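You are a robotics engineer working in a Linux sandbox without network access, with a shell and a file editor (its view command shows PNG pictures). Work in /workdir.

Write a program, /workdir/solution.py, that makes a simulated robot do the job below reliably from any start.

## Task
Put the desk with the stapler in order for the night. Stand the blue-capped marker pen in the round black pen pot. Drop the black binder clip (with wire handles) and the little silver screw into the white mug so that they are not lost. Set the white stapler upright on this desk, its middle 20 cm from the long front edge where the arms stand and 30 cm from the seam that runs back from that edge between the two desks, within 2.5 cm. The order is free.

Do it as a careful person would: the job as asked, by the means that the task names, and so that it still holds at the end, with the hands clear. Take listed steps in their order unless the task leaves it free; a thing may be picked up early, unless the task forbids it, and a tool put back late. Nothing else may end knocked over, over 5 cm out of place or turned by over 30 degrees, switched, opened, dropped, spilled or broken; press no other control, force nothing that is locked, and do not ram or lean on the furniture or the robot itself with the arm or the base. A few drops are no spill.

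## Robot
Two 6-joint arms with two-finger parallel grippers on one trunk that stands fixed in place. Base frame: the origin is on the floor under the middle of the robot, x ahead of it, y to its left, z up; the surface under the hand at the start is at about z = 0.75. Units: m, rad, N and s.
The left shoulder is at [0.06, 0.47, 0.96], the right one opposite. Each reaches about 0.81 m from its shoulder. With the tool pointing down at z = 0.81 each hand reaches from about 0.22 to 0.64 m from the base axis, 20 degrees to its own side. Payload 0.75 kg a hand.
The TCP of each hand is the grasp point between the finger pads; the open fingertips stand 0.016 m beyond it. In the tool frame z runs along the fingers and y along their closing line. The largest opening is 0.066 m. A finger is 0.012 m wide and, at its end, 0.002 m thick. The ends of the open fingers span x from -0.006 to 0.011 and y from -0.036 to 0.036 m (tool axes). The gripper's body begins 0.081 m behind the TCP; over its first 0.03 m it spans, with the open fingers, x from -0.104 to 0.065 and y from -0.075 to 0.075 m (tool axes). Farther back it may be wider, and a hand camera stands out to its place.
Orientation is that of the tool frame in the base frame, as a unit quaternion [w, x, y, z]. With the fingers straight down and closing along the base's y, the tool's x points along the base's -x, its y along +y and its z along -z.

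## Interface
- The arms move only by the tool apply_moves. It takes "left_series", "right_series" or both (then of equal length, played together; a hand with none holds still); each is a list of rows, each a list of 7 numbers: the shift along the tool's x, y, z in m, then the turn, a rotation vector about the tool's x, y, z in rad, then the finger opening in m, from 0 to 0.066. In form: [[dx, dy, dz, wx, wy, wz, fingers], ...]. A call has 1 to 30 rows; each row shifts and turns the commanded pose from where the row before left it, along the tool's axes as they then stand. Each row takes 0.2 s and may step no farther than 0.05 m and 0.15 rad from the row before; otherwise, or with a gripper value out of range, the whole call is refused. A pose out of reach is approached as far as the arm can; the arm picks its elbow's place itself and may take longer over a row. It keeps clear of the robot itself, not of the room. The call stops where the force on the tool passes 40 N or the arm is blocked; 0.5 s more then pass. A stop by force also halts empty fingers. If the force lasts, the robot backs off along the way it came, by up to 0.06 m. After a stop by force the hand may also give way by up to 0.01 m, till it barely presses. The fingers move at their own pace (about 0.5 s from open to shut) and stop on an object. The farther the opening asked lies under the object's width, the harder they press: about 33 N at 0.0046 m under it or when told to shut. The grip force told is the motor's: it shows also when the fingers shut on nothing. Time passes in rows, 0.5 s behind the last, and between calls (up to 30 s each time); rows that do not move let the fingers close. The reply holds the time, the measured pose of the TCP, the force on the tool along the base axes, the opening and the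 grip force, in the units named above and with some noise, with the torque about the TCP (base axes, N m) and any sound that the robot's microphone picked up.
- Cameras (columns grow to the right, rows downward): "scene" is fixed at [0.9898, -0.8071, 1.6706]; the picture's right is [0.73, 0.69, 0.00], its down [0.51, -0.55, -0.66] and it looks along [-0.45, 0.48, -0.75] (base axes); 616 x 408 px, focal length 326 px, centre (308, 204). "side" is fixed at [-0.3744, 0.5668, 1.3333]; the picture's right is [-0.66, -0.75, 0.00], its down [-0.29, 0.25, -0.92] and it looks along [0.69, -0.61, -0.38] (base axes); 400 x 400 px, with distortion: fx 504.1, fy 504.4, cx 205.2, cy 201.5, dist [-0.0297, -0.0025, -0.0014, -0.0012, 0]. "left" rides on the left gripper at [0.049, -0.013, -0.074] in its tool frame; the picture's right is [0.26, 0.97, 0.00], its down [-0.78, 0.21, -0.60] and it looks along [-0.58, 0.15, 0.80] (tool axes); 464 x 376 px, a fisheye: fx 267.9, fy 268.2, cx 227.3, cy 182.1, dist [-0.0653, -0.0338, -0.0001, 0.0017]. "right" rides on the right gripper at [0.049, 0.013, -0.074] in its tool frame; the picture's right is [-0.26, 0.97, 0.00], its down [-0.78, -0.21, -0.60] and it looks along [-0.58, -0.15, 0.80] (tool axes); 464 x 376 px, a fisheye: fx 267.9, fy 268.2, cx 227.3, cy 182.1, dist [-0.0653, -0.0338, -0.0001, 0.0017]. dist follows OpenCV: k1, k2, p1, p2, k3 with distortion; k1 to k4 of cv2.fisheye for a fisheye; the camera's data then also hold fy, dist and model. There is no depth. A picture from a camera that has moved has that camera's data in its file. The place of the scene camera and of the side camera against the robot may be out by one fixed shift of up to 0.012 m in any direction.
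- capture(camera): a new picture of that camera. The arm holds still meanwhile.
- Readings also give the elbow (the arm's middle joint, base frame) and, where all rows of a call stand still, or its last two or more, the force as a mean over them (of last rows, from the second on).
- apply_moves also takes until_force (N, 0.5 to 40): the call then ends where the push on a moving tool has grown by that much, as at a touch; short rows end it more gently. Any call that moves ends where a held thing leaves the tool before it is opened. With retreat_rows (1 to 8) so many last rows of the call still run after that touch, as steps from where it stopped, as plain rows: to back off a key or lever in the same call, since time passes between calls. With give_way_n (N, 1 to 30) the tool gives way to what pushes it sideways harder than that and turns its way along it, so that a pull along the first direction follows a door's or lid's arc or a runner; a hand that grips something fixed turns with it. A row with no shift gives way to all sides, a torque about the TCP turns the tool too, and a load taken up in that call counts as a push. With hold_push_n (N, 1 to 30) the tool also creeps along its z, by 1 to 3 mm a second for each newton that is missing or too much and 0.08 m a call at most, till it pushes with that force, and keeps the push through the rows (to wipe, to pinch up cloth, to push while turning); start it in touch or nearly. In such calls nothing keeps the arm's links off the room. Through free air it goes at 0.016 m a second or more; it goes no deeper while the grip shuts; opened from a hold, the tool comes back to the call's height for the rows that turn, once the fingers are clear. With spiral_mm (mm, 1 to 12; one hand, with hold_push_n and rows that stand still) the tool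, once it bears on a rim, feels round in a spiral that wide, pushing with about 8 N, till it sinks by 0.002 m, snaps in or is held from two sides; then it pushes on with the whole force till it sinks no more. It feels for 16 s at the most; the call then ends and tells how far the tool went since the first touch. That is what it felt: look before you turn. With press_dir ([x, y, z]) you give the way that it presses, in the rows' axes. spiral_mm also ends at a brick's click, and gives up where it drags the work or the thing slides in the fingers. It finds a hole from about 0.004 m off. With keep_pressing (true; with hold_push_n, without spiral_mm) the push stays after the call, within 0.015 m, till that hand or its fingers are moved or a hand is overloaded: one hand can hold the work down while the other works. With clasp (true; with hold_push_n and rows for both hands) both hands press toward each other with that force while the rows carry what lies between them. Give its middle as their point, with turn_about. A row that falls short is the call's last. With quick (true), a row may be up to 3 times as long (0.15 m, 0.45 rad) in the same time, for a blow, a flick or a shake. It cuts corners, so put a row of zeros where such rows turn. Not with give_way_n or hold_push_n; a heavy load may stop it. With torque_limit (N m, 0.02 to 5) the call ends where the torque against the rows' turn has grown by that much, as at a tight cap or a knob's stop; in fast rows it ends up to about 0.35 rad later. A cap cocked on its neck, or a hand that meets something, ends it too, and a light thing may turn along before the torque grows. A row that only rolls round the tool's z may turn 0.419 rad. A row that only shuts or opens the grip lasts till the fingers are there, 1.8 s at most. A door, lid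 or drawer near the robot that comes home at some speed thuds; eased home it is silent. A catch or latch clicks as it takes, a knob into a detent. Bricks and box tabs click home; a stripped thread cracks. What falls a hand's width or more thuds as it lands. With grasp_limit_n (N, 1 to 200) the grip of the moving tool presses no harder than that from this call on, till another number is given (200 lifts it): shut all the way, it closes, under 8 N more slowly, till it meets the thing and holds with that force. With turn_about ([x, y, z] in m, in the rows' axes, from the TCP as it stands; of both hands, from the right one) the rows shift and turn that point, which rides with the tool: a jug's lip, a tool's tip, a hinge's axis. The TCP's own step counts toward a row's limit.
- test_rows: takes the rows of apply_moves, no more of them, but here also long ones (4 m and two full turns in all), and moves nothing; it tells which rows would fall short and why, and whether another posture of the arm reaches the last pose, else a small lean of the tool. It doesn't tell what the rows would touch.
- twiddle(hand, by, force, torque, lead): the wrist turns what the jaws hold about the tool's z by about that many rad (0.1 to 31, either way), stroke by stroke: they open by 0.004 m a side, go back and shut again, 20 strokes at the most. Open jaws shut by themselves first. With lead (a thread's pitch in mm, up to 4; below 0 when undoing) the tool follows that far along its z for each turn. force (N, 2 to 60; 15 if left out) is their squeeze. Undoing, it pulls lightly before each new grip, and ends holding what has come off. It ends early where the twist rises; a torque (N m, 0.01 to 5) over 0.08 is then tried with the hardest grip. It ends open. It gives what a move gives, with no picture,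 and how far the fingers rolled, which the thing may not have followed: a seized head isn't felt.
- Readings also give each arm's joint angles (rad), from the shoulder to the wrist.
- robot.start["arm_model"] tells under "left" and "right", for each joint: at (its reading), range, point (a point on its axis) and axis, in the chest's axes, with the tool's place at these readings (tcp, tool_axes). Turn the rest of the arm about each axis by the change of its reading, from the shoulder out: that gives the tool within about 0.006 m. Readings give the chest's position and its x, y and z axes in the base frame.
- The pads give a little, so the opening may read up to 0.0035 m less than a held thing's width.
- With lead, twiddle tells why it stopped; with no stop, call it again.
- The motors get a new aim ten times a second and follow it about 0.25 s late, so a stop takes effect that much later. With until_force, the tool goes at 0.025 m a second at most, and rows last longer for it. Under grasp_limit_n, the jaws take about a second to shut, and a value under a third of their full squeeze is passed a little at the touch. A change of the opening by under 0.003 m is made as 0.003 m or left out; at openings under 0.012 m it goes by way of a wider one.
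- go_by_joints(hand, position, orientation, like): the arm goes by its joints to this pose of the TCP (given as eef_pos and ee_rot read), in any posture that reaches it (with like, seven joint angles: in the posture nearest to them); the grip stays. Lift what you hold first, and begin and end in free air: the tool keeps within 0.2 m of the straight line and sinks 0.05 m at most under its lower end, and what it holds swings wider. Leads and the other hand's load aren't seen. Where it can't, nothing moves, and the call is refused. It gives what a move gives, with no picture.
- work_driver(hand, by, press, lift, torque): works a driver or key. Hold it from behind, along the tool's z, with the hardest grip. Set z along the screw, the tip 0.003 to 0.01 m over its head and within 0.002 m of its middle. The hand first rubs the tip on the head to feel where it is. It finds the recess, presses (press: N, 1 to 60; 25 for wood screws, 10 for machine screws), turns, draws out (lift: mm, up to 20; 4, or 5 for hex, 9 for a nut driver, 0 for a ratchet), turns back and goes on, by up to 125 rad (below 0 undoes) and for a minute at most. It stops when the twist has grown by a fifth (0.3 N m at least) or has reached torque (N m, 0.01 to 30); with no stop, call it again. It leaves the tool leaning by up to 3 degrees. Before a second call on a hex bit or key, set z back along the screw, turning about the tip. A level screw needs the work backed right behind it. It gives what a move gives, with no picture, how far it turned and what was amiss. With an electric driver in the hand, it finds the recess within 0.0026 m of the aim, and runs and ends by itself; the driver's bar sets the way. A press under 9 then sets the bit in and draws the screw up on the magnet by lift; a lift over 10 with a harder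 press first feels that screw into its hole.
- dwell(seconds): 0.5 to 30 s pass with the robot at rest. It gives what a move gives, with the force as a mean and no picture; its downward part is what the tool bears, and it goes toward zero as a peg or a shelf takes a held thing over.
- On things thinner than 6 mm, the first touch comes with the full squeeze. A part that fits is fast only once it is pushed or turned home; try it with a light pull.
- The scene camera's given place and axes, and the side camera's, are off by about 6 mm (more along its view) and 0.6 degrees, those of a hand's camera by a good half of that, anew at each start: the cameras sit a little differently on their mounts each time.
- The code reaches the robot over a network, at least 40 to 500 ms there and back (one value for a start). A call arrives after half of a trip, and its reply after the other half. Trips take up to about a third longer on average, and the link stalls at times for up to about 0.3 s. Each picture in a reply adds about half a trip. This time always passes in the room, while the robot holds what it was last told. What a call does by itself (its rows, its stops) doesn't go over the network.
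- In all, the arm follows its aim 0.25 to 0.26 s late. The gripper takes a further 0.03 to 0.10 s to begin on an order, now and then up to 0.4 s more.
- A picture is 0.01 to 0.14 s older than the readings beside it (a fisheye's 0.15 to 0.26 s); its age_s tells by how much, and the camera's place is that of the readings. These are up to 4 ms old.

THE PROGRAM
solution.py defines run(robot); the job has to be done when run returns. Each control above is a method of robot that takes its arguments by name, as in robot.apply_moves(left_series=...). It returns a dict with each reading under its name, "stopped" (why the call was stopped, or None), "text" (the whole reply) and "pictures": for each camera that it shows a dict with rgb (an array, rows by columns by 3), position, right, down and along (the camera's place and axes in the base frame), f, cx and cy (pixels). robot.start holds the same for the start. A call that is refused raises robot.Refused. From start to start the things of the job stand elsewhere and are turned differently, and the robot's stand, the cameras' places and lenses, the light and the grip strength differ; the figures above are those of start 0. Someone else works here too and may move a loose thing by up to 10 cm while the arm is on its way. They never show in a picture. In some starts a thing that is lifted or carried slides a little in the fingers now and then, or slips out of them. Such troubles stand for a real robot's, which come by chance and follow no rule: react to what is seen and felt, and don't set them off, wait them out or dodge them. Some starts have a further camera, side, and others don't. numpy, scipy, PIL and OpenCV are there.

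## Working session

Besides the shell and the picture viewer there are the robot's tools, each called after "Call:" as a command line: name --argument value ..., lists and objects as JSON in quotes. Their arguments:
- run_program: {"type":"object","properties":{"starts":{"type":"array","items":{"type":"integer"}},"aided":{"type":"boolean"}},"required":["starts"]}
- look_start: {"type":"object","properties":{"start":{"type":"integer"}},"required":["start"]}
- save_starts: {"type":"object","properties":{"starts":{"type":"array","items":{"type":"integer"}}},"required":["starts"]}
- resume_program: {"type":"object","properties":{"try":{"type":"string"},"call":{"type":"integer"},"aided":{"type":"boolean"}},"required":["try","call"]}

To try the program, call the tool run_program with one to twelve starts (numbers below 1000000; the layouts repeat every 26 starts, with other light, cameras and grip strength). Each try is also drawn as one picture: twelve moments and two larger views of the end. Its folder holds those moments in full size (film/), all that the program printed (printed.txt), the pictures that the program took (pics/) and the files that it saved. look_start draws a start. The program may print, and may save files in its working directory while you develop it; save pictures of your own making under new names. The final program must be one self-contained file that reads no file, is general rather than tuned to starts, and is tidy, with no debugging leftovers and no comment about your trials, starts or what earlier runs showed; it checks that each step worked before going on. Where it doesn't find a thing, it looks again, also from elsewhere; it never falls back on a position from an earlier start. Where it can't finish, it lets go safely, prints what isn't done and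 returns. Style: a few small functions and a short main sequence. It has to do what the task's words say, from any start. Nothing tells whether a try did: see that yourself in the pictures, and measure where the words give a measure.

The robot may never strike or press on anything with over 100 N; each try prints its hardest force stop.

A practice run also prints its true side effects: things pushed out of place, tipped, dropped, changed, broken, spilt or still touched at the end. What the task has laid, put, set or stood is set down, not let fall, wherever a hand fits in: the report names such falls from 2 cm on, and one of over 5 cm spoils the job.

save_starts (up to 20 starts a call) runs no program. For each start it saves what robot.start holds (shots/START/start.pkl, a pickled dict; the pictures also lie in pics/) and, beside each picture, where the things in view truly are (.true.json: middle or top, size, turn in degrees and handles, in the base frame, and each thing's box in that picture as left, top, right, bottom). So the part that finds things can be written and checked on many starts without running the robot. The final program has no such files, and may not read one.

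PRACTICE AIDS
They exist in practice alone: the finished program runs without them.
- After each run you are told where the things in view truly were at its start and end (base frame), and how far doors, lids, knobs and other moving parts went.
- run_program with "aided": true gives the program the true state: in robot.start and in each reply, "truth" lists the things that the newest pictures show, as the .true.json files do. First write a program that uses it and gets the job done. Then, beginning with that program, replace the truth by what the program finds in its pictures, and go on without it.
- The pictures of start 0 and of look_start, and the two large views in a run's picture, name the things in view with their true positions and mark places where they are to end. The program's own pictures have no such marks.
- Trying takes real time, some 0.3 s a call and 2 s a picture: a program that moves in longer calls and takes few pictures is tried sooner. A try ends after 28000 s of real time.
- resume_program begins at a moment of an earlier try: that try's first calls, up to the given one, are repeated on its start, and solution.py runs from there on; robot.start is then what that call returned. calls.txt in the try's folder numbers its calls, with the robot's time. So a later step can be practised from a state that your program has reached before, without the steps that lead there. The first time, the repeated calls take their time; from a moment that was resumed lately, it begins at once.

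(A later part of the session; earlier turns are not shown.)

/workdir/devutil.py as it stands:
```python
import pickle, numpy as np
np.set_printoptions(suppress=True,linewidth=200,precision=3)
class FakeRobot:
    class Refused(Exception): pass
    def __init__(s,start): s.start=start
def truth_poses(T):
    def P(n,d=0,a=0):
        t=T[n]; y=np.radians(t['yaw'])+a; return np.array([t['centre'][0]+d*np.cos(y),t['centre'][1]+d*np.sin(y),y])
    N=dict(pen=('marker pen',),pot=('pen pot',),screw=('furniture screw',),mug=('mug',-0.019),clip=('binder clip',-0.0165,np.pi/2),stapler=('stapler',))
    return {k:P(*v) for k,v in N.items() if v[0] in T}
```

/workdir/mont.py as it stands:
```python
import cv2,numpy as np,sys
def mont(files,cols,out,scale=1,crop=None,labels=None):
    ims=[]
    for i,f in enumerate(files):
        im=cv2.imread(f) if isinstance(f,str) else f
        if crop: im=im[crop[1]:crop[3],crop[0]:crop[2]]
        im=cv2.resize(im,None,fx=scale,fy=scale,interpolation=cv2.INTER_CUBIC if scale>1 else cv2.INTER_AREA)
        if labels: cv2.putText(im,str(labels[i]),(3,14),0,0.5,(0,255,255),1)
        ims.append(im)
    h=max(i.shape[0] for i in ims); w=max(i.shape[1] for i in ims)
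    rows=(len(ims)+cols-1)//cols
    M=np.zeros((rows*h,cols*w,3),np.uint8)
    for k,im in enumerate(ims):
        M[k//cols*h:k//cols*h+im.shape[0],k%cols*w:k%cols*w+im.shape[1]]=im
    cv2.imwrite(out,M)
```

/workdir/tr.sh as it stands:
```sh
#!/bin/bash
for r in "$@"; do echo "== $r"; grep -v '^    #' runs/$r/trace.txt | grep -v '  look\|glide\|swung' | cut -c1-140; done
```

```bash
cd /workdir && ls runs | tail -12; ./tr.sh 013_start0 013_start4
```

```text
009_start3
010_start0
010_start1
010_start9
011_start9
012_start1
013_start0
013_start2
013_start4
013_start5
013_start6
013_start7
== 013_start0
slack (-50,9,-8) mount (470,-87,-700)
slack (-53,-7,24) mount (521,133,-767)
seam (404)
seam (706)
  find pot 0 12 -> (379,-267) 0 deg score 0.69 next 0.14 err (-1,-3) 0
  find mug 0 12 -> (347,226) 0 deg score 0.90 next 0.39 err (0,2) 0
handle 101 99.0
  find stapler 0 12 -> (586,77) 281 deg score 0.80 next 0.29 err (0,1) 1
  find pen 0 12 -> (351,-49) 327 deg score 0.87 next 0.60 err (2,0) -0
  find clip 0 12 -> (452,-84) 261 deg score 0.86 next 0.41 err (-2,-6) 0
  find screw 0 12 -> (313,105) 0 deg score 0.74 next 0.48 err (1,-1) 0
seam (400)
seam (708)
PLAN pen right cost 0.40 point (-46,0,9) tilt -24 roll 0 (313,-24,770) None
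  find pen 14 1 -> (359,-47) 327 deg score 0.72  err (10,2) -0
  feel False off (0,-2,-1) herr (-1)
  find pen 15 1 -> (330,-20) 319 deg score 0.08  err (-22,-23) -12
RETRY in pick the pen is not where it was
BACKED OFF
  find pot 16 12 -> (379,-267) 0 deg score 0.68 next 0.13 err (-1,-3) 0
  find mug 16 12 -> (347,226) 0 deg score 0.88 next 0.42 err (-0,2) 0
handle 101 99.0
  find stapler 16 12 -> (587,76) 279 deg score 0.83 next 0.27 err (1,0) -1
  find pen 16 12 -> (355,4) 331 deg score 0.87 next 0.54 err (3,1) 0
  find clip 16 12 -> (452,-82) 261 deg score 0.86 next 0.52 err (-2,-4) 0
  find screw 16 12 -> (313,106) 0 deg score 0.71 next 0.56 err (1,-0) 0
PLAN pen right cost 0.65 point (-46,0,9) tilt -24 roll 0 (315,25,770) None
  find pen 28 1 -> (362,5) 331 deg score 0.70  err (10,2) 0
  feel False off (0,-1,-2) herr (-1)
  find pen 29 1 -> (363,4) 331 deg score 0.57  err (11,1) 0
  feel True off (1,1,19) herr (-1)
RETRY in reach the right arm was stopped: stopped in row 4 (right hand): the held thing left the tool; the commanded pose is now the measure
RETRY in pick the right arm was stopped: stopped in row 4 (right hand): the held thing left the tool; the commanded pose is now the measured
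BACKED OFF
  find pot 30 12 -> (379,-267) 0 deg score 0.66 next 0.15 err (-1,-3) 0
  find mug 30 12 -> (347,226) 0 deg score 0.89 next 0.39 err (-0,2) 0
handle 101 99.0
  find stapler 30 12 -> (587,76) 278 deg score 0.81 next 0.37 err (1,-0) -2
  find pen 30 12 -> (352,4) 330 deg score 0.88 next 0.54 err (3,1) -0
  find clip 30 12 -> (451,-83) 261 deg score 0.85 next 0.50 err (-3,-5) -0
  find screw 30 12 -> (314,105) 0 deg score 0.77 next 0.54 err (2,-1) 0
PLAN pen right cost 0.88 point (46,0,9) tilt -24 roll 0 (392,-19,770) None
  find pen 42 1 -> (359,2) 329 deg score 0.80  err (10,-1) -1
  feel False off (0,1,2) herr (-3)
  find pen 43 1 -> (361,1) 329 deg score 0.71  err (12,-2) -1
  feel True off (3,1,16) herr (-3)
PICKED pen w 16.8
  find pot 44 1 -> (380,-268) 0 deg score 0.83  err (-0,-4) 0
  feel True off (1,2,23) herr (-2)
  find pot 45 1 -> (381,-268) 0 deg score 0.85  err (1,-4) 0
  new 582
PUT_IN pen True
PUT_AWAY pen True
PLAN screw left cost 0.09 point (0,0,6) tilt 0 roll 0 (316,101,767) None
  find screw 46 1 -> (316,103) 0 deg score 0.66  err (4,-3) 0
  feel False off (0,2,-1) herr (-1)
  find screw 47 1 -> (316,104) 0 deg score 0.61  err (4,-2) 0
  feel True off (1,1,15) herr (-1)
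PICKED screw w 10.8
  find mug 48 1 -> (347,225) 0 deg score 0.89  err (0,1) 0
  feel False off (1,-0,-1) herr (0)
  find mug 49 1 -> (347,225) 0 deg score 0.89  err (0,1) 0
  new 196
PUT_IN screw True
PUT_AWAY screw True
PLAN clip left cost 1.71 point (-2,0,7) tilt 32 roll -0 (451,-71,765) None
  find clip 50 1 -> (460,-81) 263 deg score 0.85  err (6,-3) 2
  feel False off (-1,-0,-2) herr (0)
  find clip 51 1 -> (460,-83) 260 deg score 0.87  err (7,-5) -1
  feel True off (2,-1,17) herr (0)
PICKED clip w 31.0
  find mug 52 1 -> (367,251) 0 deg score 0.07  err (20,27) 0
  find mug 53 3 -> (345,224) 0 deg score 0.57 next 0.30 err (-2,-1) 0
handle 89 99.0
  find mug 56 1 -> (366,197) 0 deg score 0.04  err (19,-27) 0
  find mug 57 3 -> (345,224) 0 deg score 0.63 next 0.18 err (-2,-0) 0
handle -154 99.0
  find mug 60 1 -> (366,197) 0 deg score 0.04  err (19,-28) 0
  find mug 61 3 -> (345,224) 0 deg score 0.63 next 0.15 err (-2,-0) 0
handle 92 99.0
RETRY in put_in the mug is never where it was seen
RETRY in set_down no room to set the clip down
  feel True off (0,-1,57) herr (-1)
BACKED OFF
  find pot 64 12 -> (380,-268) 0 deg score 0.52 next 0.13 err (-0,-4) 0
  find mug 64 12 -> (346,226) 0 deg score 0.89 next 0.37 err (-1,2) 0
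handle 101 99.0
  find stapler 64 12 -> (586,76) 279 deg score 0.82 next 0.44 err (-0,0) -1
  find clip 64 12 -> (360,137) 285 deg score 0.76 next 0.53 err (4,-3) 0
PLAN clip left cost 0.38 point (-2,0,7) tilt -16 roll -0 (359,141,769) None
  find clip 76 1 -> (361,134) 286 deg score 0.87  err (5,-6) 1
  feel False off (-0,0,-2) herr (-1)
  find clip 77 1 -> (361,134) 282 deg score 0.89  err (5,-6) -3
  feel True off (1,-0,15) herr (-1)
PICKED clip w 31.2
  find mug 78 1 -> (361,247) 0 deg score 0.10  err (14,22) 0
  find mug 79 3 -> (319,187) 0 deg score 0.29 next 0.16 err (-27,-37) 0
handle -51 99.0
  find pot 82 12 -> (380,-268) 0 deg score 0.51 next 0.13 err (0,-4) 0
  find mug 82 12 -> (346,227) 0 deg score 0.86 next 0.38 err (-1,3) 0
handle 101 99.0
  find stapler 82 12 -> (588,76) 279 deg score 0.79 next 0.42 err (2,-0) -1
  find mug 94 1 -> (361,244) 0 deg score 0.15  err (14,20) 0
RETRY in swing the left arm was stopped: stopped (left hand): the held thing left the tool; the commanded pose is now the measured one
RETRY in put_in the left arm was stopped: stopped (left hand): the held thing left the tool; the commanded pose is now the measured one
BACKED OFF
  find pot 96 12 -> (380,-268) 0 deg score 0.52 next 0.12 err (0,-4) 0
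  find mug 96 12 -> (346,226) 0 deg score 0.89 next 0.39 err (-1,2) 0
handle 101 99.0
  find stapler 96 12 -> (587,76) 279 deg score 0.78 next 0.41 err (1,0) -1
  find clip 96 12 -> (283,277) 325 deg score 0.53 next 0.51 err (-30,15) 175
PLAN clip left cost 2.02 point (-2,0,7) tilt -8 roll 0 (285,277,768) None
  find clip 108 1 -> (286,274) 324 deg score 0.82  err (-27,12) 174
  feel False off (1,-1,0) herr (0)
  find clip 109 1 -> (285,273) 327 deg score 0.82  err (-28,10) 177
RETRY in reach the left arm was stopped: stopped in row 2 (left hand): the force on the tool passed its limit at 40 N (the readings are from
RETRY in feel the left arm was stopped: stopped in row 2 (left hand): the force on the tool passed its limit at 40 N (the readings are from 
RETRY in pick the left arm was stopped: stopped in row 2 (left hand): the force on the tool passed its limit at 40 N (the readings are from 
BACKED OFF
  find pot 110 12 -> (380,-268) 0 deg score 0.51 next 0.13 err (-0,-4) 0
  find mug 110 12 -> (346,226) 0 deg score 0.89 next 0.37 err (-1,2) 0
handle 101 99.0
  find stapler 110 12 -> (587,76) 279 deg score 0.80 next 0.36 err (1,-0) -1
  find clip 110 12 -> (619,-346) 26 deg score 0.55 next 0.54 err (306,-609) -124
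PLAN clip left cost 2.05 point (-2,0,7) tilt -8 roll 0 (286,276,768) None
  find clip 122 1 -> (286,274) 325 deg score 0.82  err (-28,12) 175
  feel False off (-1,0,-0) herr (0)
  find clip 123 1 -> (286,273) 326 deg score 0.84  err (-27,10) 176
RETRY in reach the left arm was stopped: stopped in row 2 (left hand): the force on the tool passed its limit at 48 N (the readings are from
RETRY in feel the left arm was stopped: stopped in row 2 (left hand): the force on the tool passed its limit at 48 N (the readings are from 
RETRY in pick the left arm was stopped: stopped in row 2 (left hand): the force on the tool passed its limit at 48 N (the readings are from 
BACKED OFF
Traceback (most recent call last):
  File "/workdir/dev.py", line 59, in run
    try: sol.run(spy)
         ~~~~~~~^^^^^
  File "/workdir/sol.py", line 901, in run
    undone = [name for name in GRIPS if not put_away(desk, name)]
                                            ~~~~~~~~^^^^^^^^^^^^
  File "/workdir/dev.py", line 27, in g
    try: r=f(*a,**k)
           ~^^^^^^^^
  File "/workdir/sol.py", line 877, in put_away
    desk.search(needed)
    ~~~~~~~~~~~^^^^^^^^
  File "/workdir/sol.py", line 592, in search
    views = [view for arm in self.arms for view in self.survey(arm, aside)]
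                                                   ~~~~~~~~~~~^^^^^^^^^^^^
  File "/workdir/sol.py", line 513, in survey
    views.append(arm.look())
                 ~~~~~~~~^^
  File "/workdir/dev.py", line 27, in g
    try: r=f(*a,**k)
           ~^^^^^^^^
  File "/workdir/sol.py", line 460, in look
    return View(self, self.robot.capture(camera=self.name)["pictures"][self.name])
                      ~~~~~~~~~~~~~~~~~~^^^^^^^^^^^^^^^^^^
  File "/workdir/dev.py", line 12, in call
    if s.n>=BUDGET: raise RuntimeError('call budget')
                    ^^^^^^^^^^^^^^^^^^^^^^^^^^^^^^^^^
RuntimeError: call budget

end calls 650 clock 949.0 real 1277
== 013_start4
slack (-22,9,44) mount (504,-121,-783)
slack (-25,33,-21) mount (508,127,-729)
seam (503)
seam (757)
  find pot 0 12 -> (598,-19) 0 deg score 0.48 next 0.28 err (3,5) 0
  find mug 0 12 -> (480,453) 0 deg score 0.93 next 0.41 err (-1,2) 0
handle -31 -31.0
  find stapler 0 12 -> (621,172) 279 deg score 0.88 next 0.36 err (-2,2) 0
  find pen 0 12 -> (272,107) 350 deg score 0.80 next 0.58 err (1,6) -2
  find clip 0 12 -> (465,30) 239 deg score 0.86 next 0.59 err (-1,-1) 0
  find screw 0 12 -> (249,396) 0 deg score 0.73 next 0.40 err (-2,-1) 0
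seam (502)
seam (758)
PLAN pen left cost 0.36 point (46,0,9) tilt -24 roll 0 (316,99,770) None
  find pen 14 1 -> (271,101) 352 deg score 0.85  err (0,0) 0
  feel False off (-1,0,-1) herr (-0)
  find pen 15 1 -> (270,99) 352 deg score 0.80  err (-1,-2) 0
  feel True off (1,-2,16) herr (-0)
PICKED pen w 19.1
  find pot 16 1 -> (601,-25) 0 deg score 0.63  err (6,-1) 0
  feel True off (0,-2,19) herr (-1)
  find pot 17 1 -> (603,-26) 0 deg score 0.39  err (8,-2) 0
  new 554
PUT_IN pen True
PUT_AWAY pen True
PLAN screw left cost 0.35 point (0,0,6) tilt 16 roll 0 (255,390,766) None
  find screw 18 1 -> (250,394) 0 deg score 0.62  err (-1,-3) 0
  feel False off (1,1,1) herr (-1)
  find screw 19 1 -> (250,395) 0 deg score 0.54  err (-1,-2) 0
RETRY in reach the left arm was stopped: stopped in row 2 (left hand): the force on the tool passed its limit at 48 N (the readings are from
RETRY in feel the left arm was stopped: stopped in row 2 (left hand): the force on the tool passed its limit at 48 N (the readings are from 
RETRY in pick the left arm was stopped: stopped in row 2 (left hand): the force on the tool passed its limit at 48 N (the readings are from 
BACKED OFF
  find pot 20 12 -> (595,-19) 0 deg score 0.46 next 0.29 err (0,5) 0
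  find mug 20 12 -> (479,452) 0 deg score 0.93 next 0.42 err (-2,2) 0
handle -31 -31.0
  find stapler 20 12 -> (620,173) 280 deg score 0.81 next 0.33 err (-3,3) 1
  find clip 20 12 -> (465,30) 240 deg score 0.86 next 0.48 err (-2,0) 1
  find screw 20 12 -> (248,397) 0 deg score 0.70 next 0.43 err (-3,-0) 0
PLAN screw left cost 0.60 point (0,0,6) tilt -16 roll -0 (246,396,769) None
  find screw 32 1 -> (253,397) 0 deg score 0.60  err (2,0) 0
  feel False off (1,0,1) herr (-1)
  find screw 33 1 -> (250,395) 0 deg score 0.57  err (-1,-2) 0
RETRY in reach the left arm was stopped: stopped in row 2 (left hand): the force on the tool passed its limit at 40 N (the readings are from
RETRY in feel the left arm was stopped: stopped in row 2 (left hand): the force on the tool passed its limit at 40 N (the readings are from 
RETRY in pick the left arm was stopped: stopped in row 2 (left hand): the force on the tool passed its limit at 40 N (the readings are from 
BACKED OFF
  find pot 34 12 -> (595,-20) 0 deg score 0.46 next 0.28 err (0,4) 0
  find mug 34 12 -> (480,452) 0 deg score 0.93 next 0.43 err (-2,1) 0
handle -28 -31.0
  find stapler 34 12 -> (620,174) 279 deg score 0.83 next 0.30 err (-3,4) 0
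  find clip 34 12 -> (465,30) 239 deg score 0.86 next 0.45 err (-2,0) 0
  find screw 34 12 -> (248,397) 0 deg score 0.70 next 0.41 err (-3,-0) 0
PLAN screw left cost 0.39 point (0,0,6) tilt 16 roll 0 (254,391,766) None
  find screw 46 1 -> (250,393) 0 deg score 0.66  err (-1,-4) 0
  feel False off (0,-1,1) herr (-1)
  find screw 47 1 -> (248,394) 0 deg score 0.56  err (-3,-3) 0
RETRY in reach the left arm was stopped: stopped in row 2 (left hand): the force on the tool passed its limit at 40 N (the readings are from
RETRY in feel the left arm was stopped: stopped in row 2 (left hand): the force on the tool passed its limit at 40 N (the readings are from 
RETRY in pick the left arm was stopped: stopped in row 2 (left hand): the force on the tool passed its limit at 40 N (the readings are from 
BACKED OFF
  find pot 48 12 -> (595,-20) 0 deg score 0.48 next 0.29 err (0,4) 0
  find mug 48 12 -> (480,452) 0 deg score 0.93 next 0.42 err (-2,1) 0
handle -31 -31.0
  find stapler 48 12 -> (620,173) 279 deg score 0.84 next 0.28 err (-3,3) 0
  find clip 48 12 -> (465,30) 239 deg score 0.86 next 0.45 err (-2,0) 0
  find screw 48 12 -> (248,397) 0 deg score 0.72 next 0.39 err (-3,0) 0
PLAN screw left cost 0.83 point (0,0,6) tilt 32 roll 0 (259,394,765) None
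  find screw 60 1 -> (248,395) 0 deg score 0.64  err (-3,-2) 0
  feel False off (0,-0,1) herr (-1)
  find screw 61 1 -> (250,392) 0 deg score 0.55  err (-1,-5) 0
  feel True off (0,-1,17) herr (-1)
PICKED screw w 9.7
  find mug 62 1 -> (478,451) 0 deg score 0.88  err (-3,0) 0
  feel False off (-1,-0,-1) herr (-2)
  find mug 63 1 -> (478,451) 0 deg score 0.88  err (-4,0) 0
  new 141
PUT_IN screw True
PUT_AWAY screw True
PLAN clip left cost 1.22 point (-2,0,7) tilt 8 roll -10 (467,39,771) None
  find clip 64 1 -> (465,25) 238 deg score 0.87  err (-1,-5) -1
  feel False off (1,-0,-1) herr (-2)
  find clip 65 1 -> (466,24) 238 deg score 0.89  err (-1,-6) -1
  feel True off (1,-2,16) herr (-2)
PICKED clip w 32.0
  find mug 66 1 -> (488,454) 0 deg score 0.17  err (6,3) 0
  find mug 67 3 -> (478,451) 0 deg score 0.70 next 0.41 err (-4,0) 0
handle -180 -31.0
  find mug 70 1 -> (480,450) 0 deg score 0.61  err (-1,-1) 0
  feel False off (0,0,0) herr (-2)
  find mug 71 1 -> (479,450) 0 deg score 0.89  err (-2,-1) 0
  new 4
PUT_IN clip False
  find pot 72 12 -> (596,-19) 0 deg score 0.46 next 0.33 err (1,5) 0
  find mug 72 12 -> (480,452) 0 deg score 0.93 next 0.39 err (-2,1) 0
handle -31 -31.0
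  find stapler 72 12 -> (620,173) 279 deg score 0.82 next 0.32 err (-3,3) 0
  find clip 72 12 -> (669,207) 352 deg score 0.56 next 0.50 err (192,-252) 62
RETRY in plan_route no way to take the clip
RETRY in pick no way to take the clip
BACKED OFF
  find pot 84 12 -> (595,-19) 0 deg score 0.46 next 0.32 err (0,5) 0
  find mug 84 12 -> (480,452) 0 deg score 0.93 next 0.39 err (-2,2) 0
handle -31 -31.0
  find stapler 84 12 -> (621,174) 280 deg score 0.79 next 0.27 err (-2,4) 1
  find clip 84 12 -> (490,481) 248 deg score 0.52 next 0.36 err (14,22) -42
RETRY in plan_route no way to take the clip
RETRY in pick no way to take the clip
BACKED OFF
  find pot 96 12 -> (596,-20) 0 deg score 0.46 next 0.31 err (1,4) 0
  find mug 96 12 -> (479,451) 0 deg score 0.93 next 0.40 err (-2,0) 0
handle -28 -31.0
  find stapler 96 12 -> (619,173) 280 deg score 0.82 next 0.34 err (-4,3) 1
  find clip 96 12 -> (668,208) 353 deg score 0.57 next 0.52 err (192,-252) 63
  find pot 108 12 -> (596,-19) 0 deg score 0.44 next 0.37 err (1,5) 0
  find mug 108 12 -> (480,453) 0 deg score 0.94 next 0.43 err (-2,2) 0
handle -31 -31.0
  find stapler 108 12 -> (619,174) 279 deg score 0.73 next 0.42 err (-4,4) 0
  find clip 108 12 -> (494,478) 239 deg score 0.56 next 0.42 err (18,18) -51
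RETRY in plan_route no way to take the clip
RETRY in pick no way to take the clip
BACKED OFF
  find pot 120 12 -> (595,-19) 0 deg score 0.46 next 0.32 err (-0,5) 0
  find mug 120 12 -> (480,452) 0 deg score 0.93 next 0.41 err (-2,1) 0
handle -28 -31.0
  find stapler 120 12 -> (619,174) 280 deg score 0.83 next 0.30 err (-4,4) 1
  find clip 120 12 -> (668,208) -3 deg score 0.57 next 0.52 err (192,-252) 67
RETRY in plan_route no way to take the clip
RETRY in pick no way to take the clip
BACKED OFF
  find pot 132 12 -> (595,-19) 0 deg score 0.46 next 0.31 err (-0,5) 0
  find mug 132 12 -> (480,452) 0 deg score 0.93 next 0.41 err (-2,1) 0
handle -31 -31.0
  find stapler 132 12 -> (620,174) 280 deg score 0.82 next 0.34 err (-3,4) 1
  find clip 132 12 -> (668,208) -7 deg score 0.58 next 0.52 err (192,-252) 63
RETRY in plan_route no way to take the clip
RETRY in pick no way to take the clip
BACKED OFF
  find pot 144 12 -> (596,-20) 0 deg score 0.45 next 0.31 err (1,4) 0
  find mug 144 12 -> (479,453) 0 deg score 0.93 next 0.39 err (-2,2) 0
handle -31 -31.0
  find stapler 144 12 -> (619,173) 280 deg score 0.79 next 0.32 err (-4,3) 1
  find clip 144 12 -> (668,208) -3 deg score 0.57 next 0.50 err (191,-251) 67
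RETRY in plan_route no way to take the clip
RETRY in pick no way to take the clip
BACKED OFF
Traceback (most recent call last):
  File "/workdir/dev.py", line 59, in run
    try: sol.run(spy)
         ~~~~~~~^^^^^
  File "/workdir/sol.py", line 901, in run
    undone = [name for name in GRIPS if not put_away(desk, name)]
                                            ~~~~~~~~^^^^^^^^^^^^
  File "/workdir/dev.py", line 27, in g
    try: r=f(*a,**k)
           ~^^^^^^^^
  File "/workdir/sol.py", line 877, in put_away
    desk.search(needed)
    ~~~~~~~~~~~^^^^^^^^
  File "/workdir/sol.py", line 592, in search
    views = [view for arm in self.arms for view in self.survey(arm, aside)]
                                                   ~~~~~~~~~~~^^^^^^^^^^^^
  File "/workdir/sol.py", line 513, in survey
    views.append(arm.look())
                 ~~~~~~~~^^
  File "/workdir/dev.py", line 27, in g
    try: r=f(*a,**k)
           ~^^^^^^^^
  File "/workdir/sol.py", line 460, in look
    return View(self, self.robot.capture(camera=self.name)["pictures"][self.name])
                      ~~~~~~~~~~~~~~~~~~^^^^^^^^^^^^^^^^^^
  File "/workdir/dev.py", line 12, in call
    if s.n>=BUDGET: raise RuntimeError('call budget')
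                    ^^^^^^^^^^^^^^^^^^^^^^^^^^^^^^^^^
RuntimeError: call budget

end calls 650 clock 1039.1 real 1414
```

```bash
cd /workdir && ./tr.sh 013_start6 013_start7 | cut -c1-120; cat t30.py
```

```text
== 013_start6
slack (-18,-7,22) mount (513,-97,-737)
slack (19,6,-13) mount (507,139,-728)
seam (454)
seam (714)
  find pot 0 12 -> (448,-230) 0 deg score 0.66 next 0.18 err (2,1) 0
  find mug 0 12 -> (452,316) 0 deg score 0.91 next 0.47 err (1,4) 0
handle 118 119.0
  find stapler 0 12 -> (574,137) 280 deg score 0.78 next 0.26 err (2,2) 1
  find pen 0 12 -> (278,-98) 350 deg score 0.83 next 0.56 err (2,2) 0
  find clip 0 12 -> (403,107) 245 deg score 0.88 next 0.52 err (1,-2) -0
  find screw 0 12 -> (196,381) 0 deg score 0.60 next 0.40 err (0,4) 0
seam (453)
seam (710)
PLAN pen right cost 0.55 point (46,0,9) tilt -32 roll 0 (324,-106,770) None
  find pen 14 1 -> (278,-99) 351 deg score 0.80  err (2,1) 1
  feel False off (-1,1,-1) herr (-0)
  find pen 15 1 -> (277,-99) 351 deg score 0.75  err (1,1) 1
  feel True off (2,1,13) herr (-0)
PICKED pen w 19.0
  find pot 16 1 -> (445,-229) 0 deg score 0.81  err (-1,2) 0
  feel True off (1,-1,23) herr (3)
  find pot 17 1 -> (447,-230) 0 deg score 0.83  err (1,1) 0
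  new 601
PUT_IN pen True
PUT_AWAY pen True
PLAN screw left cost 2.33 point (0,0,6) tilt 32 roll 0 (208,381,765) None
  find screw 18 1 -> (194,378) 0 deg score 0.53  err (-2,1) 0
  feel False off (2,-1,2) herr (-0)
  find screw 19 1 -> (194,377) 0 deg score 0.52  err (-2,-0) 0
RETRY in reach the left arm was stopped: stopped in row 2 (left hand): the force on the tool passed its limit at 40 N (t
RETRY in feel the left arm was stopped: stopped in row 2 (left hand): the force on the tool passed its limit at 40 N (th
RETRY in pick the left arm was stopped: stopped in row 2 (left hand): the force on the tool passed its limit at 40 N (th
BACKED OFF
  find pot 20 12 -> (448,-230) 0 deg score 0.59 next 0.15 err (2,1) 0
  find mug 20 12 -> (529,325) 0 deg score 0.88 next 0.34 err (1,4) 0
handle 118 119.0
  find stapler 20 12 -> (574,138) 280 deg score 0.84 next 0.28 err (2,3) 1
  find clip 20 12 -> (402,109) 245 deg score 0.89 next 0.51 err (0,-0) -0
  find screw 20 12 -> (196,380) 0 deg score 0.62 next 0.41 err (0,3) 0
PLAN screw left cost 2.18 point (0,0,6) tilt 40 roll 0 (209,380,763) None
  find screw 32 1 -> (193,380) 0 deg score 0.59  err (-3,3) 0
  feel False off (2,1,1) herr (-0)
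  find screw 33 1 -> (195,373) 0 deg score 0.60  err (-1,-4) 0
  feel True off (1,-0,17) herr (-0)
RETRY in pick the screw is not in the fingers (opening 0.000 m)
BACKED OFF
  find pot 34 12 -> (448,-230) 0 deg score 0.61 next 0.14 err (2,1) 0
  find mug 34 12 -> (529,325) 0 deg score 0.88 next 0.33 err (0,4) 0
handle 118 119.0
  find stapler 34 12 -> (573,137) 280 deg score 0.81 next 0.29 err (1,2) 1
  find clip 34 12 -> (403,109) 246 deg score 0.88 next 0.50 err (1,0) 1
  find screw 34 12 -> (453,453) 0 deg score 0.40 next 0.40 err (289,84) 0
  find pot 46 12 -> (448,-228) 0 deg score 0.58 next 0.16 err (2,3) 0
  find mug 46 12 -> (529,325) 0 deg score 0.87 next 0.41 err (1,4) 0
handle 118 119.0
  find stapler 46 12 -> (574,137) 279 deg score 0.81 next 0.26 err (2,2) 0
  find clip 46 12 -> (404,108) 246 deg score 0.87 next 0.40 err (2,-1) 1
  find screw 46 12 -> (491,454) 0 deg score 0.41 next 0.41 err (327,85) 0
  find pot 58 12 -> (449,-229) 0 deg score 0.57 next 0.15 err (3,2) 0
  find mug 58 12 -> (530,325) 0 deg score 0.84 next 0.46 err (2,3) 0
handle 118 119.0
  find stapler 58 12 -> (574,137) 280 deg score 0.76 next 0.45 err (2,2) 1
  find clip 58 12 -> (405,108) 244 deg score 0.86 next 0.45 err (3,-1) -1
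  find screw 58 12 -> (601,454) 0 deg score 0.43 next 0.41 err (437,85) 0
BACKED OFF
PUT_AWAY screw False
PLAN clip left cost 0.13 point (-2,0,7) tilt 0 roll 0 (404,106,767) None
  find clip 70 1 -> (404,106) 244 deg score 0.87  err (2,-3) -1
  feel False off (-1,-1,-1) herr (-1)
  find clip 71 1 -> (403,106) 244 deg score 0.86  err (1,-3) -1
  feel True off (3,-2,17) herr (-1)
PICKED clip w 31.0
  find mug 72 1 -> (529,326) 0 deg score 0.88  err (1,5) 0
  feel False off (-1,0,0) herr (-1)
  find mug 73 1 -> (529,325) 0 deg score 0.89  err (0,4) 0
  new 1275
PUT_IN clip True
PUT_AWAY clip True
  find stapler 74 3 -> (573,138) 280 deg score 0.82 next 0.31 err (1,3) 1
PLAN stapler left cost 1.55 point (-10,0,17) tilt -24 roll 0 (572,147,776) None
  find stapler 77 1 -> (571,140) 277 deg score 0.42  err (-1,5) -2
  feel False off (1,-1,-0) herr (-1)
  feel True off (5,-1,16) herr (-1)
PICKED stapler w 31.0
  feel True off (1,-1,20) herr (-0)
SET_DOWN stapler None
  find stapler 78 3 -> (298,153) 196 deg score 0.82 next 0.33 err (4,1) -1
PUT_AWAY stapler True
end calls 418 clock 734.6 real 942
== 013_start7
slack (14,28,20) mount (501,-115,-754)
slack (11,14,18) mount (464,105,-659)
seam (495)
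seam (765)
  find pot 0 12 -> (607,-23) 0 deg score 0.51 next 0.15 err (-0,-1) 0
  find mug 0 12 -> (362,371) 0 deg score 0.92 next 0.44 err (3,-5) 0
handle 12 11.0
  find stapler 0 12 -> (618,187) 280 deg score 0.87 next 0.25 err (1,-6) 1
  find pen 0 12 -> (340,-40) 258 deg score 0.84 next 0.51 err (-0,-1) -1
  find clip 0 12 -> (458,182) 294 deg score 0.88 next 0.52 err (1,-9) 1
  find screw 0 12 -> (240,385) 0 deg score 0.61 next 0.43 err (3,-10) 0
seam (495)
seam (767)
PLAN pen right cost 0.22 point (46,0,9) tilt -16 roll -0 (331,-83,769) None
  find pen 14 1 -> (340,-36) 259 deg score 0.84  err (0,3) 0
  feel False off (1,1,-0) herr (-0)
  find pen 15 1 -> (340,-37) 259 deg score 0.74  err (-0,2) 0
  feel True off (-0,0,15) herr (-0)
PICKED pen w 18.9
  find pot 16 1 -> (607,-12) 0 deg score 0.51  err (0,10) 0
  feel True off (1,-0,20) herr (1)
  find pot 17 1 -> (609,-12) 0 deg score 0.59  err (2,10) 0
  new 877
PUT_IN pen True
PUT_AWAY pen True
PLAN screw left cost 1.13 point (0,0,6) tilt -8 roll 0 (237,384,768) None
  find screw 18 1 -> (242,392) 0 deg score 0.54  err (5,-3) 0
  feel False off (0,1,1) herr (-0)
  find screw 19 1 -> (241,390) 0 deg score 0.54  err (4,-5) 0
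RETRY in reach the left arm was stopped: stopped in row 2 (left hand): the force on the tool passed its limit at 42 N (t
RETRY in feel the left arm was stopped: stopped in row 2 (left hand): the force on the tool passed its limit at 42 N (th
RETRY in pick the left arm was stopped: stopped in row 2 (left hand): the force on the tool passed its limit at 42 N (th
BACKED OFF
  find pot 20 12 -> (606,-23) 0 deg score 0.47 next 0.14 err (-1,-1) 0
  find mug 20 12 -> (362,371) 0 deg score 0.92 next 0.38 err (2,-4) 0
handle 12 11.0
  find stapler 20 12 -> (618,188) 279 deg score 0.88 next 0.27 err (1,-5) -0
  find clip 20 12 -> (458,183) 294 deg score 0.88 next 0.43 err (1,-9) 1
  find screw 20 12 -> (238,385) 0 deg score 0.64 next 0.40 err (1,-10) 0
PLAN screw left cost 1.23 point (0,0,6) tilt 16 roll 0 (244,380,766) None
  find screw 32 1 -> (235,389) 0 deg score 0.71  err (-2,-6) 0
  feel False off (-1,0,1) herr (-0)
  find screw 33 1 -> (234,390) 0 deg score 0.52  err (-3,-5) 0
RETRY in reach the left arm was stopped: stopped in row 2 (left hand): the force on the tool passed its limit at 42 N (t
RETRY in feel the left arm was stopped: stopped in row 2 (left hand): the force on the tool passed its limit at 42 N (th
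RETRY in pick the left arm was stopped: stopped in row 2 (left hand): the force on the tool passed its limit at 42 N (th
BACKED OFF
  find pot 34 12 -> (606,-23) 0 deg score 0.45 next 0.16 err (-1,-1) 0
  find mug 34 12 -> (361,371) 0 deg score 0.92 next 0.43 err (2,-4) 0
handle 12 11.0
  find stapler 34 12 -> (617,187) 279 deg score 0.88 next 0.28 err (0,-6) 0
  find clip 34 12 -> (457,183) 293 deg score 0.88 next 0.48 err (1,-8) 0
  find screw 34 12 -> (237,386) 0 deg score 0.63 next 0.41 err (0,-9) 0
PLAN screw left cost 1.01 point (0,0,6) tilt -16 roll -0 (236,385,769) None
  find screw 46 1 -> (247,392) 0 deg score 0.58  err (10,-3) 0
  feel False off (1,0,-0) herr (-0)
  find screw 47 1 -> (244,392) 0 deg score 0.52  err (7,-3) 0
RETRY in reach the left arm was stopped: stopped in row 2 (left hand): the force on the tool passed its limit at 50 N (t
RETRY in feel the left arm was stopped: stopped in row 2 (left hand): the force on the tool passed its limit at 50 N (th
RETRY in pick the left arm was stopped: stopped in row 2 (left hand): the force on the tool passed its limit at 50 N (th
BACKED OFF
  find pot 48 12 -> (606,-23) 0 deg score 0.47 next 0.16 err (-1,-1) 0
  find mug 48 12 -> (361,371) 0 deg score 0.93 next 0.43 err (2,-4) 0
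handle 12 11.0
  find stapler 48 12 -> (617,187) 279 deg score 0.89 next 0.27 err (0,-6) 0
  find clip 48 12 -> (457,183) 293 deg score 0.88 next 0.45 err (1,-9) 0
  find screw 48 12 -> (238,385) 0 deg score 0.65 next 0.40 err (1,-10) 0
PLAN screw left cost 1.25 point (0,0,6) tilt 16 roll 0 (244,379,766) None
  find screw 60 1 -> (235,388) 0 deg score 0.66  err (-2,-7) 0
  feel False off (1,-0,1) herr (-0)
  find screw 61 1 -> (234,389) 0 deg score 0.52  err (-3,-6) 0
RETRY in reach the left arm was stopped: stopped in row 2 (left hand): the force on the tool passed its limit at 42 N (t
RETRY in feel the left arm was stopped: stopped in row 2 (left hand): the force on the tool passed its limit at 42 N (th
RETRY in pick the left arm was stopped: stopped in row 2 (left hand): the force on the tool passed its limit at 42 N (th
BACKED OFF
  find pot 62 12 -> (606,-23) 0 deg score 0.45 next 0.16 err (-1,-1) 0
  find mug 62 12 -> (361,371) 0 deg score 0.92 next 0.45 err (2,-4) 0
handle 12 11.0
  find stapler 62 12 -> (617,187) 279 deg score 0.88 next 0.31 err (0,-6) 0
  find clip 62 12 -> (458,183) 293 deg score 0.88 next 0.43 err (1,-8) -0
  find screw 62 12 -> (238,385) 0 deg score 0.63 next 0.39 err (1,-10) 0
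PLAN screw left cost 1.07 point (0,0,6) tilt -16 roll -0 (237,384,769) None
  find screw 74 1 -> (247,391) 0 deg score 0.57  err (10,-4) 0
  feel False off (1,-0,1) herr (-0)
  find screw 75 1 -> (245,392) 0 deg score 0.55  err (8,-3) 0
RETRY in reach the left arm was stopped: stopped in row 2 (left hand): the force on the tool passed its limit at 40 N (t
RETRY in feel the left arm was stopped: stopped in row 2 (left hand): the force on the tool passed its limit at 40 N (th
RETRY in pick the left arm was stopped: stopped in row 2 (left hand): the force on the tool passed its limit at 40 N (th
BACKED OFF
  find pot 76 12 -> (607,-23) 0 deg score 0.47 next 0.15 err (-0,-1) 0
  find mug 76 12 -> (361,371) 0 deg score 0.92 next 0.45 err (2,-4) 0
handle 12 11.0
  find stapler 76 12 -> (618,187) 280 deg score 0.86 next 0.27 err (1,-6) 1
  find clip 76 12 -> (457,183) 294 deg score 0.89 next 0.52 err (1,-8) 1
  find screw 76 12 -> (238,385) 0 deg score 0.64 next 0.40 err (1,-10) 0
PLAN screw left cost 1.26 point (0,0,6) tilt 16 roll 0 (244,379,766) None
  find screw 88 1 -> (235,389) 0 deg score 0.67  err (-2,-6) 0
  feel False off (-0,0,1) herr (-0)
  find screw 89 1 -> (234,390) 0 deg score 0.49  err (-3,-5) 0
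RETRY in reach the left arm was stopped: stopped in row 2 (left hand): the force on the tool passed its limit at 40 N (t
RETRY in feel the left arm was stopped: stopped in row 2 (left hand): the force on the tool passed its limit at 40 N (th
RETRY in pick the left arm was stopped: stopped in row 2 (left hand): the force on the tool passed its limit at 40 N (th
BACKED OFF
  find pot 90 12 -> (606,-23) 0 deg score 0.45 next 0.16 err (-1,-1) 0
  find mug 90 12 -> (361,371) 0 deg score 0.92 next 0.44 err (2,-4) 0
handle 12 11.0
  find stapler 90 12 -> (618,188) 280 deg score 0.88 next 0.27 err (1,-5) 1
  find clip 90 12 -> (457,183) 294 deg score 0.88 next 0.45 err (1,-8) 1
  find screw 90 12 -> (238,386) 0 deg score 0.65 next 0.39 err (1,-9) 0
PLAN screw left cost 1.06 point (0,0,6) tilt -16 roll -0 (237,385,769) None
  find screw 102 1 -> (246,391) 0 deg score 0.54  err (9,-4) 0
  feel False off (0,-0,0) herr (-0)
  find screw 103 1 -> (245,393) 0 deg score 0.55  err (8,-2) 0
RETRY in reach the left arm was stopped: stopped in row 2 (left hand): the force on the tool passed its limit at 50 N (t
RETRY in feel the left arm was stopped: stopped in row 2 (left hand): the force on the tool passed its limit at 50 N (th
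RETRY in pick the left arm was stopped: stopped in row 2 (left hand): the force on the tool passed its limit at 50 N (th
BACKED OFF
  find pot 104 12 -> (606,-23) 0 deg score 0.46 next 0.16 err (-1,-1) 0
  find mug 104 12 -> (361,371) 0 deg score 0.92 next 0.45 err (2,-5) 0
handle 12 11.0
  find stapler 104 12 -> (618,187) 279 deg score 0.88 next 0.26 err (1,-6) 0
  find clip 104 12 -> (457,183) 294 deg score 0.89 next 0.45 err (1,-8) 1
  find screw 104 12 -> (237,385) 0 deg score 0.63 next 0.39 err (0,-10) 0
PLAN screw left cost 2.20 point (0,0,6) tilt 0 roll 0 (232,384,767) None
  find screw 116 1 -> (244,388) 0 deg score 0.56  err (7,-7) 0
  feel False off (-0,-0,2) herr (-0)
  find screw 117 1 -> (243,390) 0 deg score 0.56  err (6,-5) 0
  feel True off (-6,-5,40) herr (-0)
RETRY in pick the fingers came down on something
BACKED OFF
PUT_AWAY screw False
PLAN clip left cost 0.13 point (-2,0,7) tilt 0 roll 0 (459,180,767) None
  find clip 118 1 -> (456,183) 294 deg score 0.87  err (-0,-8) 1
  feel False off (-1,0,-2) herr (-0)
  find clip 119 1 -> (457,184) 293 deg score 0.86  err (0,-7) -0
  feel True off (1,1,15) herr (-0)
PICKED clip w 30.8
  find mug 120 1 -> (361,371) 0 deg score 0.87  err (2,-5) 0
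  feel False off (-0,-1,-0) herr (1)
  find mug 121 1 -> (360,371) 0 deg score 0.89  err (1,-4) 0
  new 1184
PUT_IN clip True
PUT_AWAY clip True
  find stapler 122 3 -> (616,185) 280 deg score 0.79 next 0.40 err (-1,-8) 1
PLAN stapler left cost 0.78 point (-10,0,17) tilt 24 roll 0 (613,202,772) None
Traceback (most recent call last):
  File "/workdir/dev.py", line 59, in run
    try: sol.run(spy)
         ~~~~~~~^^^^^
  File "/workdir/sol.py", line 901, in run
    undone = [name for name in GRIPS if not put_away(desk, name)]
                                            ~~~~~~~~^^^^^^^^^^^^
  File "/workdir/dev.py", line 27, in g
    try: r=f(*a,**k)
           ~^^^^^^^^
  File "/workdir/sol.py", line 882, in put_away
    hold, origin, spot = pick(desk, name)
                         ~~~~^^^^^^^^^^^^
  File "/workdir/dev.py", line 27, in g
    try: r=f(*a,**k)
           ~^^^^^^^^
  File "/workdir/sol.py", line 758, in pick
    hold, grasp, spot = approach(desk, name)
                        ~~~~~~~~^^^^^^^^^^^^
  File "/workdir/sol.py", line 739, in approach
    aim_at(desk, hold.arm, name)
    ~~~~~~^^^^^^^^^^^^^^^^^^^^^^
  File "/workdir/sol.py", line 724, in aim_at
    desk.locate(name, [arm.look()], 0.006)
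                       ~~~~~~~~^^
  File "/workdir/dev.py", line 27, in g
    try: r=f(*a,**k)
           ~^^^^^^^^
  File "/workdir/sol.py", line 460, in look
    return View(self, self.robot.capture(camera=self.name)["pictures"][self.name])
                      ~~~~~~~~~~~~~~~~~~^^^^^^^^^^^^^^^^^^
  File "/workdir/dev.py", line 12, in call
    if s.n>=BUDGET: raise RuntimeError('call budget')
                    ^^^^^^^^^^^^^^^^^^^^^^^^^^^^^^^^^
RuntimeError: call budget

end calls 650 clock 1084.5 real 1358
import pickle,sys,numpy as np
for r in sys.argv[1:]:
    C=pickle.load(open(f'runs/{r}/calls.pkl','rb')); T=open(f'runs/{r}/trace.txt').read()
    for i,c in enumerate(C):
        if c[3]['stopped'] and 'force' in c[3]['stopped']:
            t=T[:T.index('    #%d '%c[0])]; plan=t[t.rindex('PLAN'):].split('\n')[0][5:70]; last=[l for l in t.split('\n') if l.startswith('  ') and not l.startswith('    ')][-1][:28]
            h='left'; b=C[i-1][3]
            print(r[-6:],c[0],plan,'|',last,'| e%.2f'%c[3][h+'_joint angles'][3],np.round(b[h+'_eef_pos'],3),'Fb',np.round(b[h+'_force']),'Fa',np.round(c[3][h+'_force']),'d',(np.array(c[2][h+'_series'])[:,:3].sum(0)*1e3).round())
```

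```bash
cd /workdir && python sv.py 013_start0 49 52 53 54 55 56 78 94 && cp v/a.png v/b.png && python sv.py 013_start4 63 66 70 71
```

```text
(no output)
```

View /workdir/v/b.png

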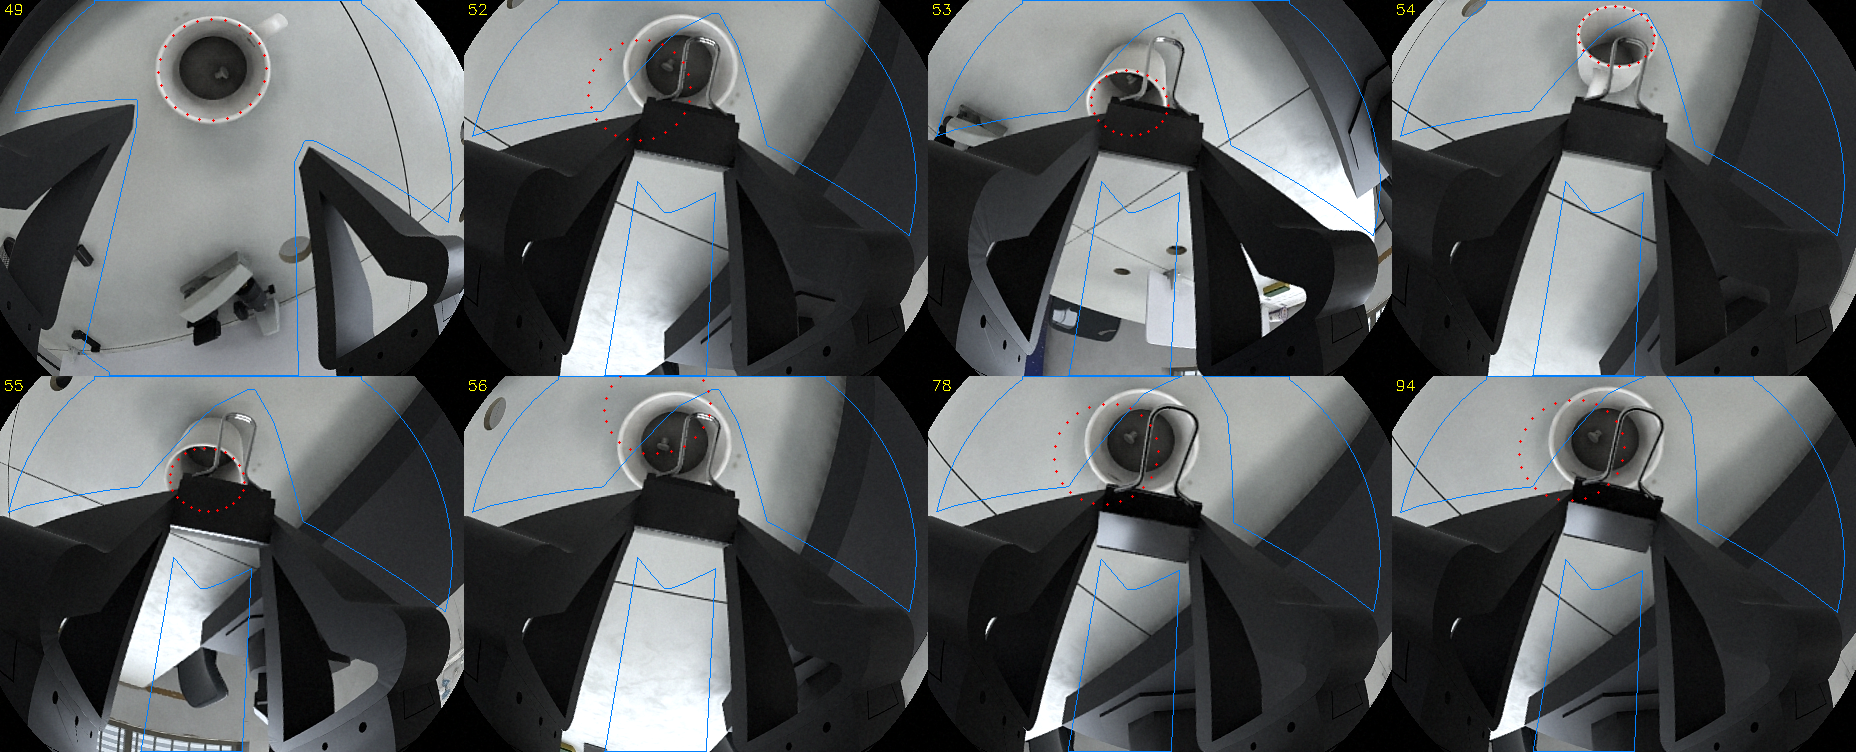

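View /workdir/v/a.png

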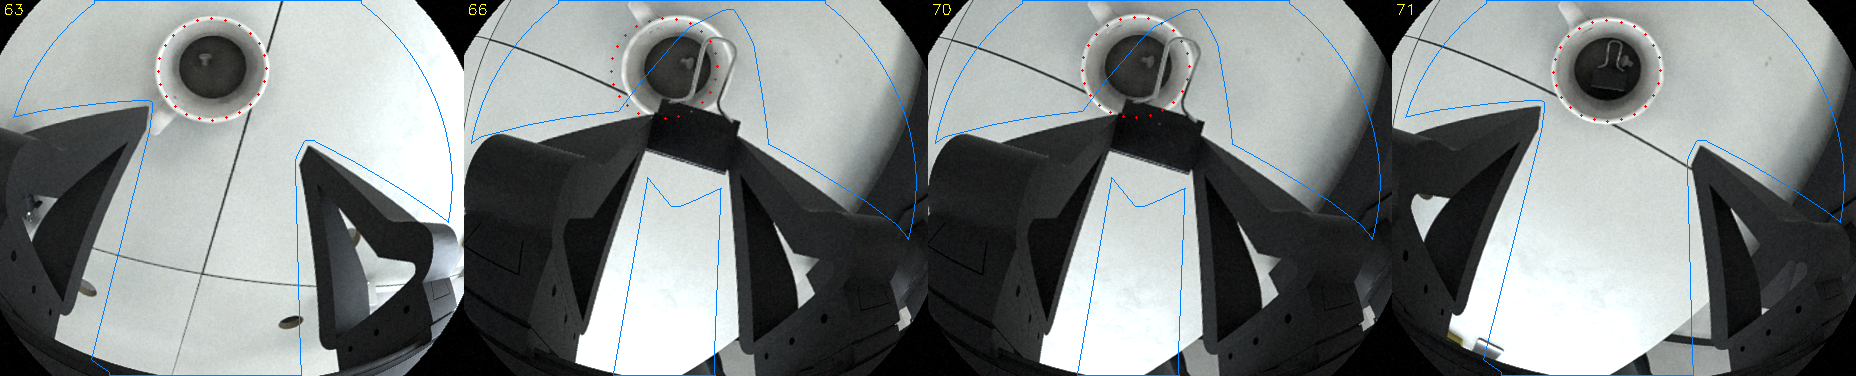

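```bash
cd /workdir && cat t13.py; python t13.py $(ls runs | grep -E '^0(0[5-9]|1)' ) 2>&1 | tail -60
```

```text
import pickle,sys,glob
from devutil import *
for run in sys.argv[1:]:
    st,V,LOG=pickle.load(open(f'runs/{run}/views.pkl','rb')); last={}
    for i,d in enumerate(V):
        for n,p in truth_poses({t['name']:t for t in d['truth'] or []}).items():
            if n in last and np.linalg.norm(p[:2]-last[n][1][:2])>0.008: print(run,n,'view',last[n][0],'->',i,((p-last[n][1])*[1e3,1e3,57]).round(),'cam',np.round(d['picture']['position'],2))
            last[n]=(i,p)
Traceback (most recent call last):
  File "/workdir/t13.py", line 4, in <module>
    st,V,LOG=pickle.load(open(f'runs/{run}/views.pkl','rb')); last={}
                         ~~~~^^^^^^^^^^^^^^^^^^^^^^^^^^^^^^
FileNotFoundError: [Errno 2] No such file or directory: 'runs/005_start2/views.pkl'
```

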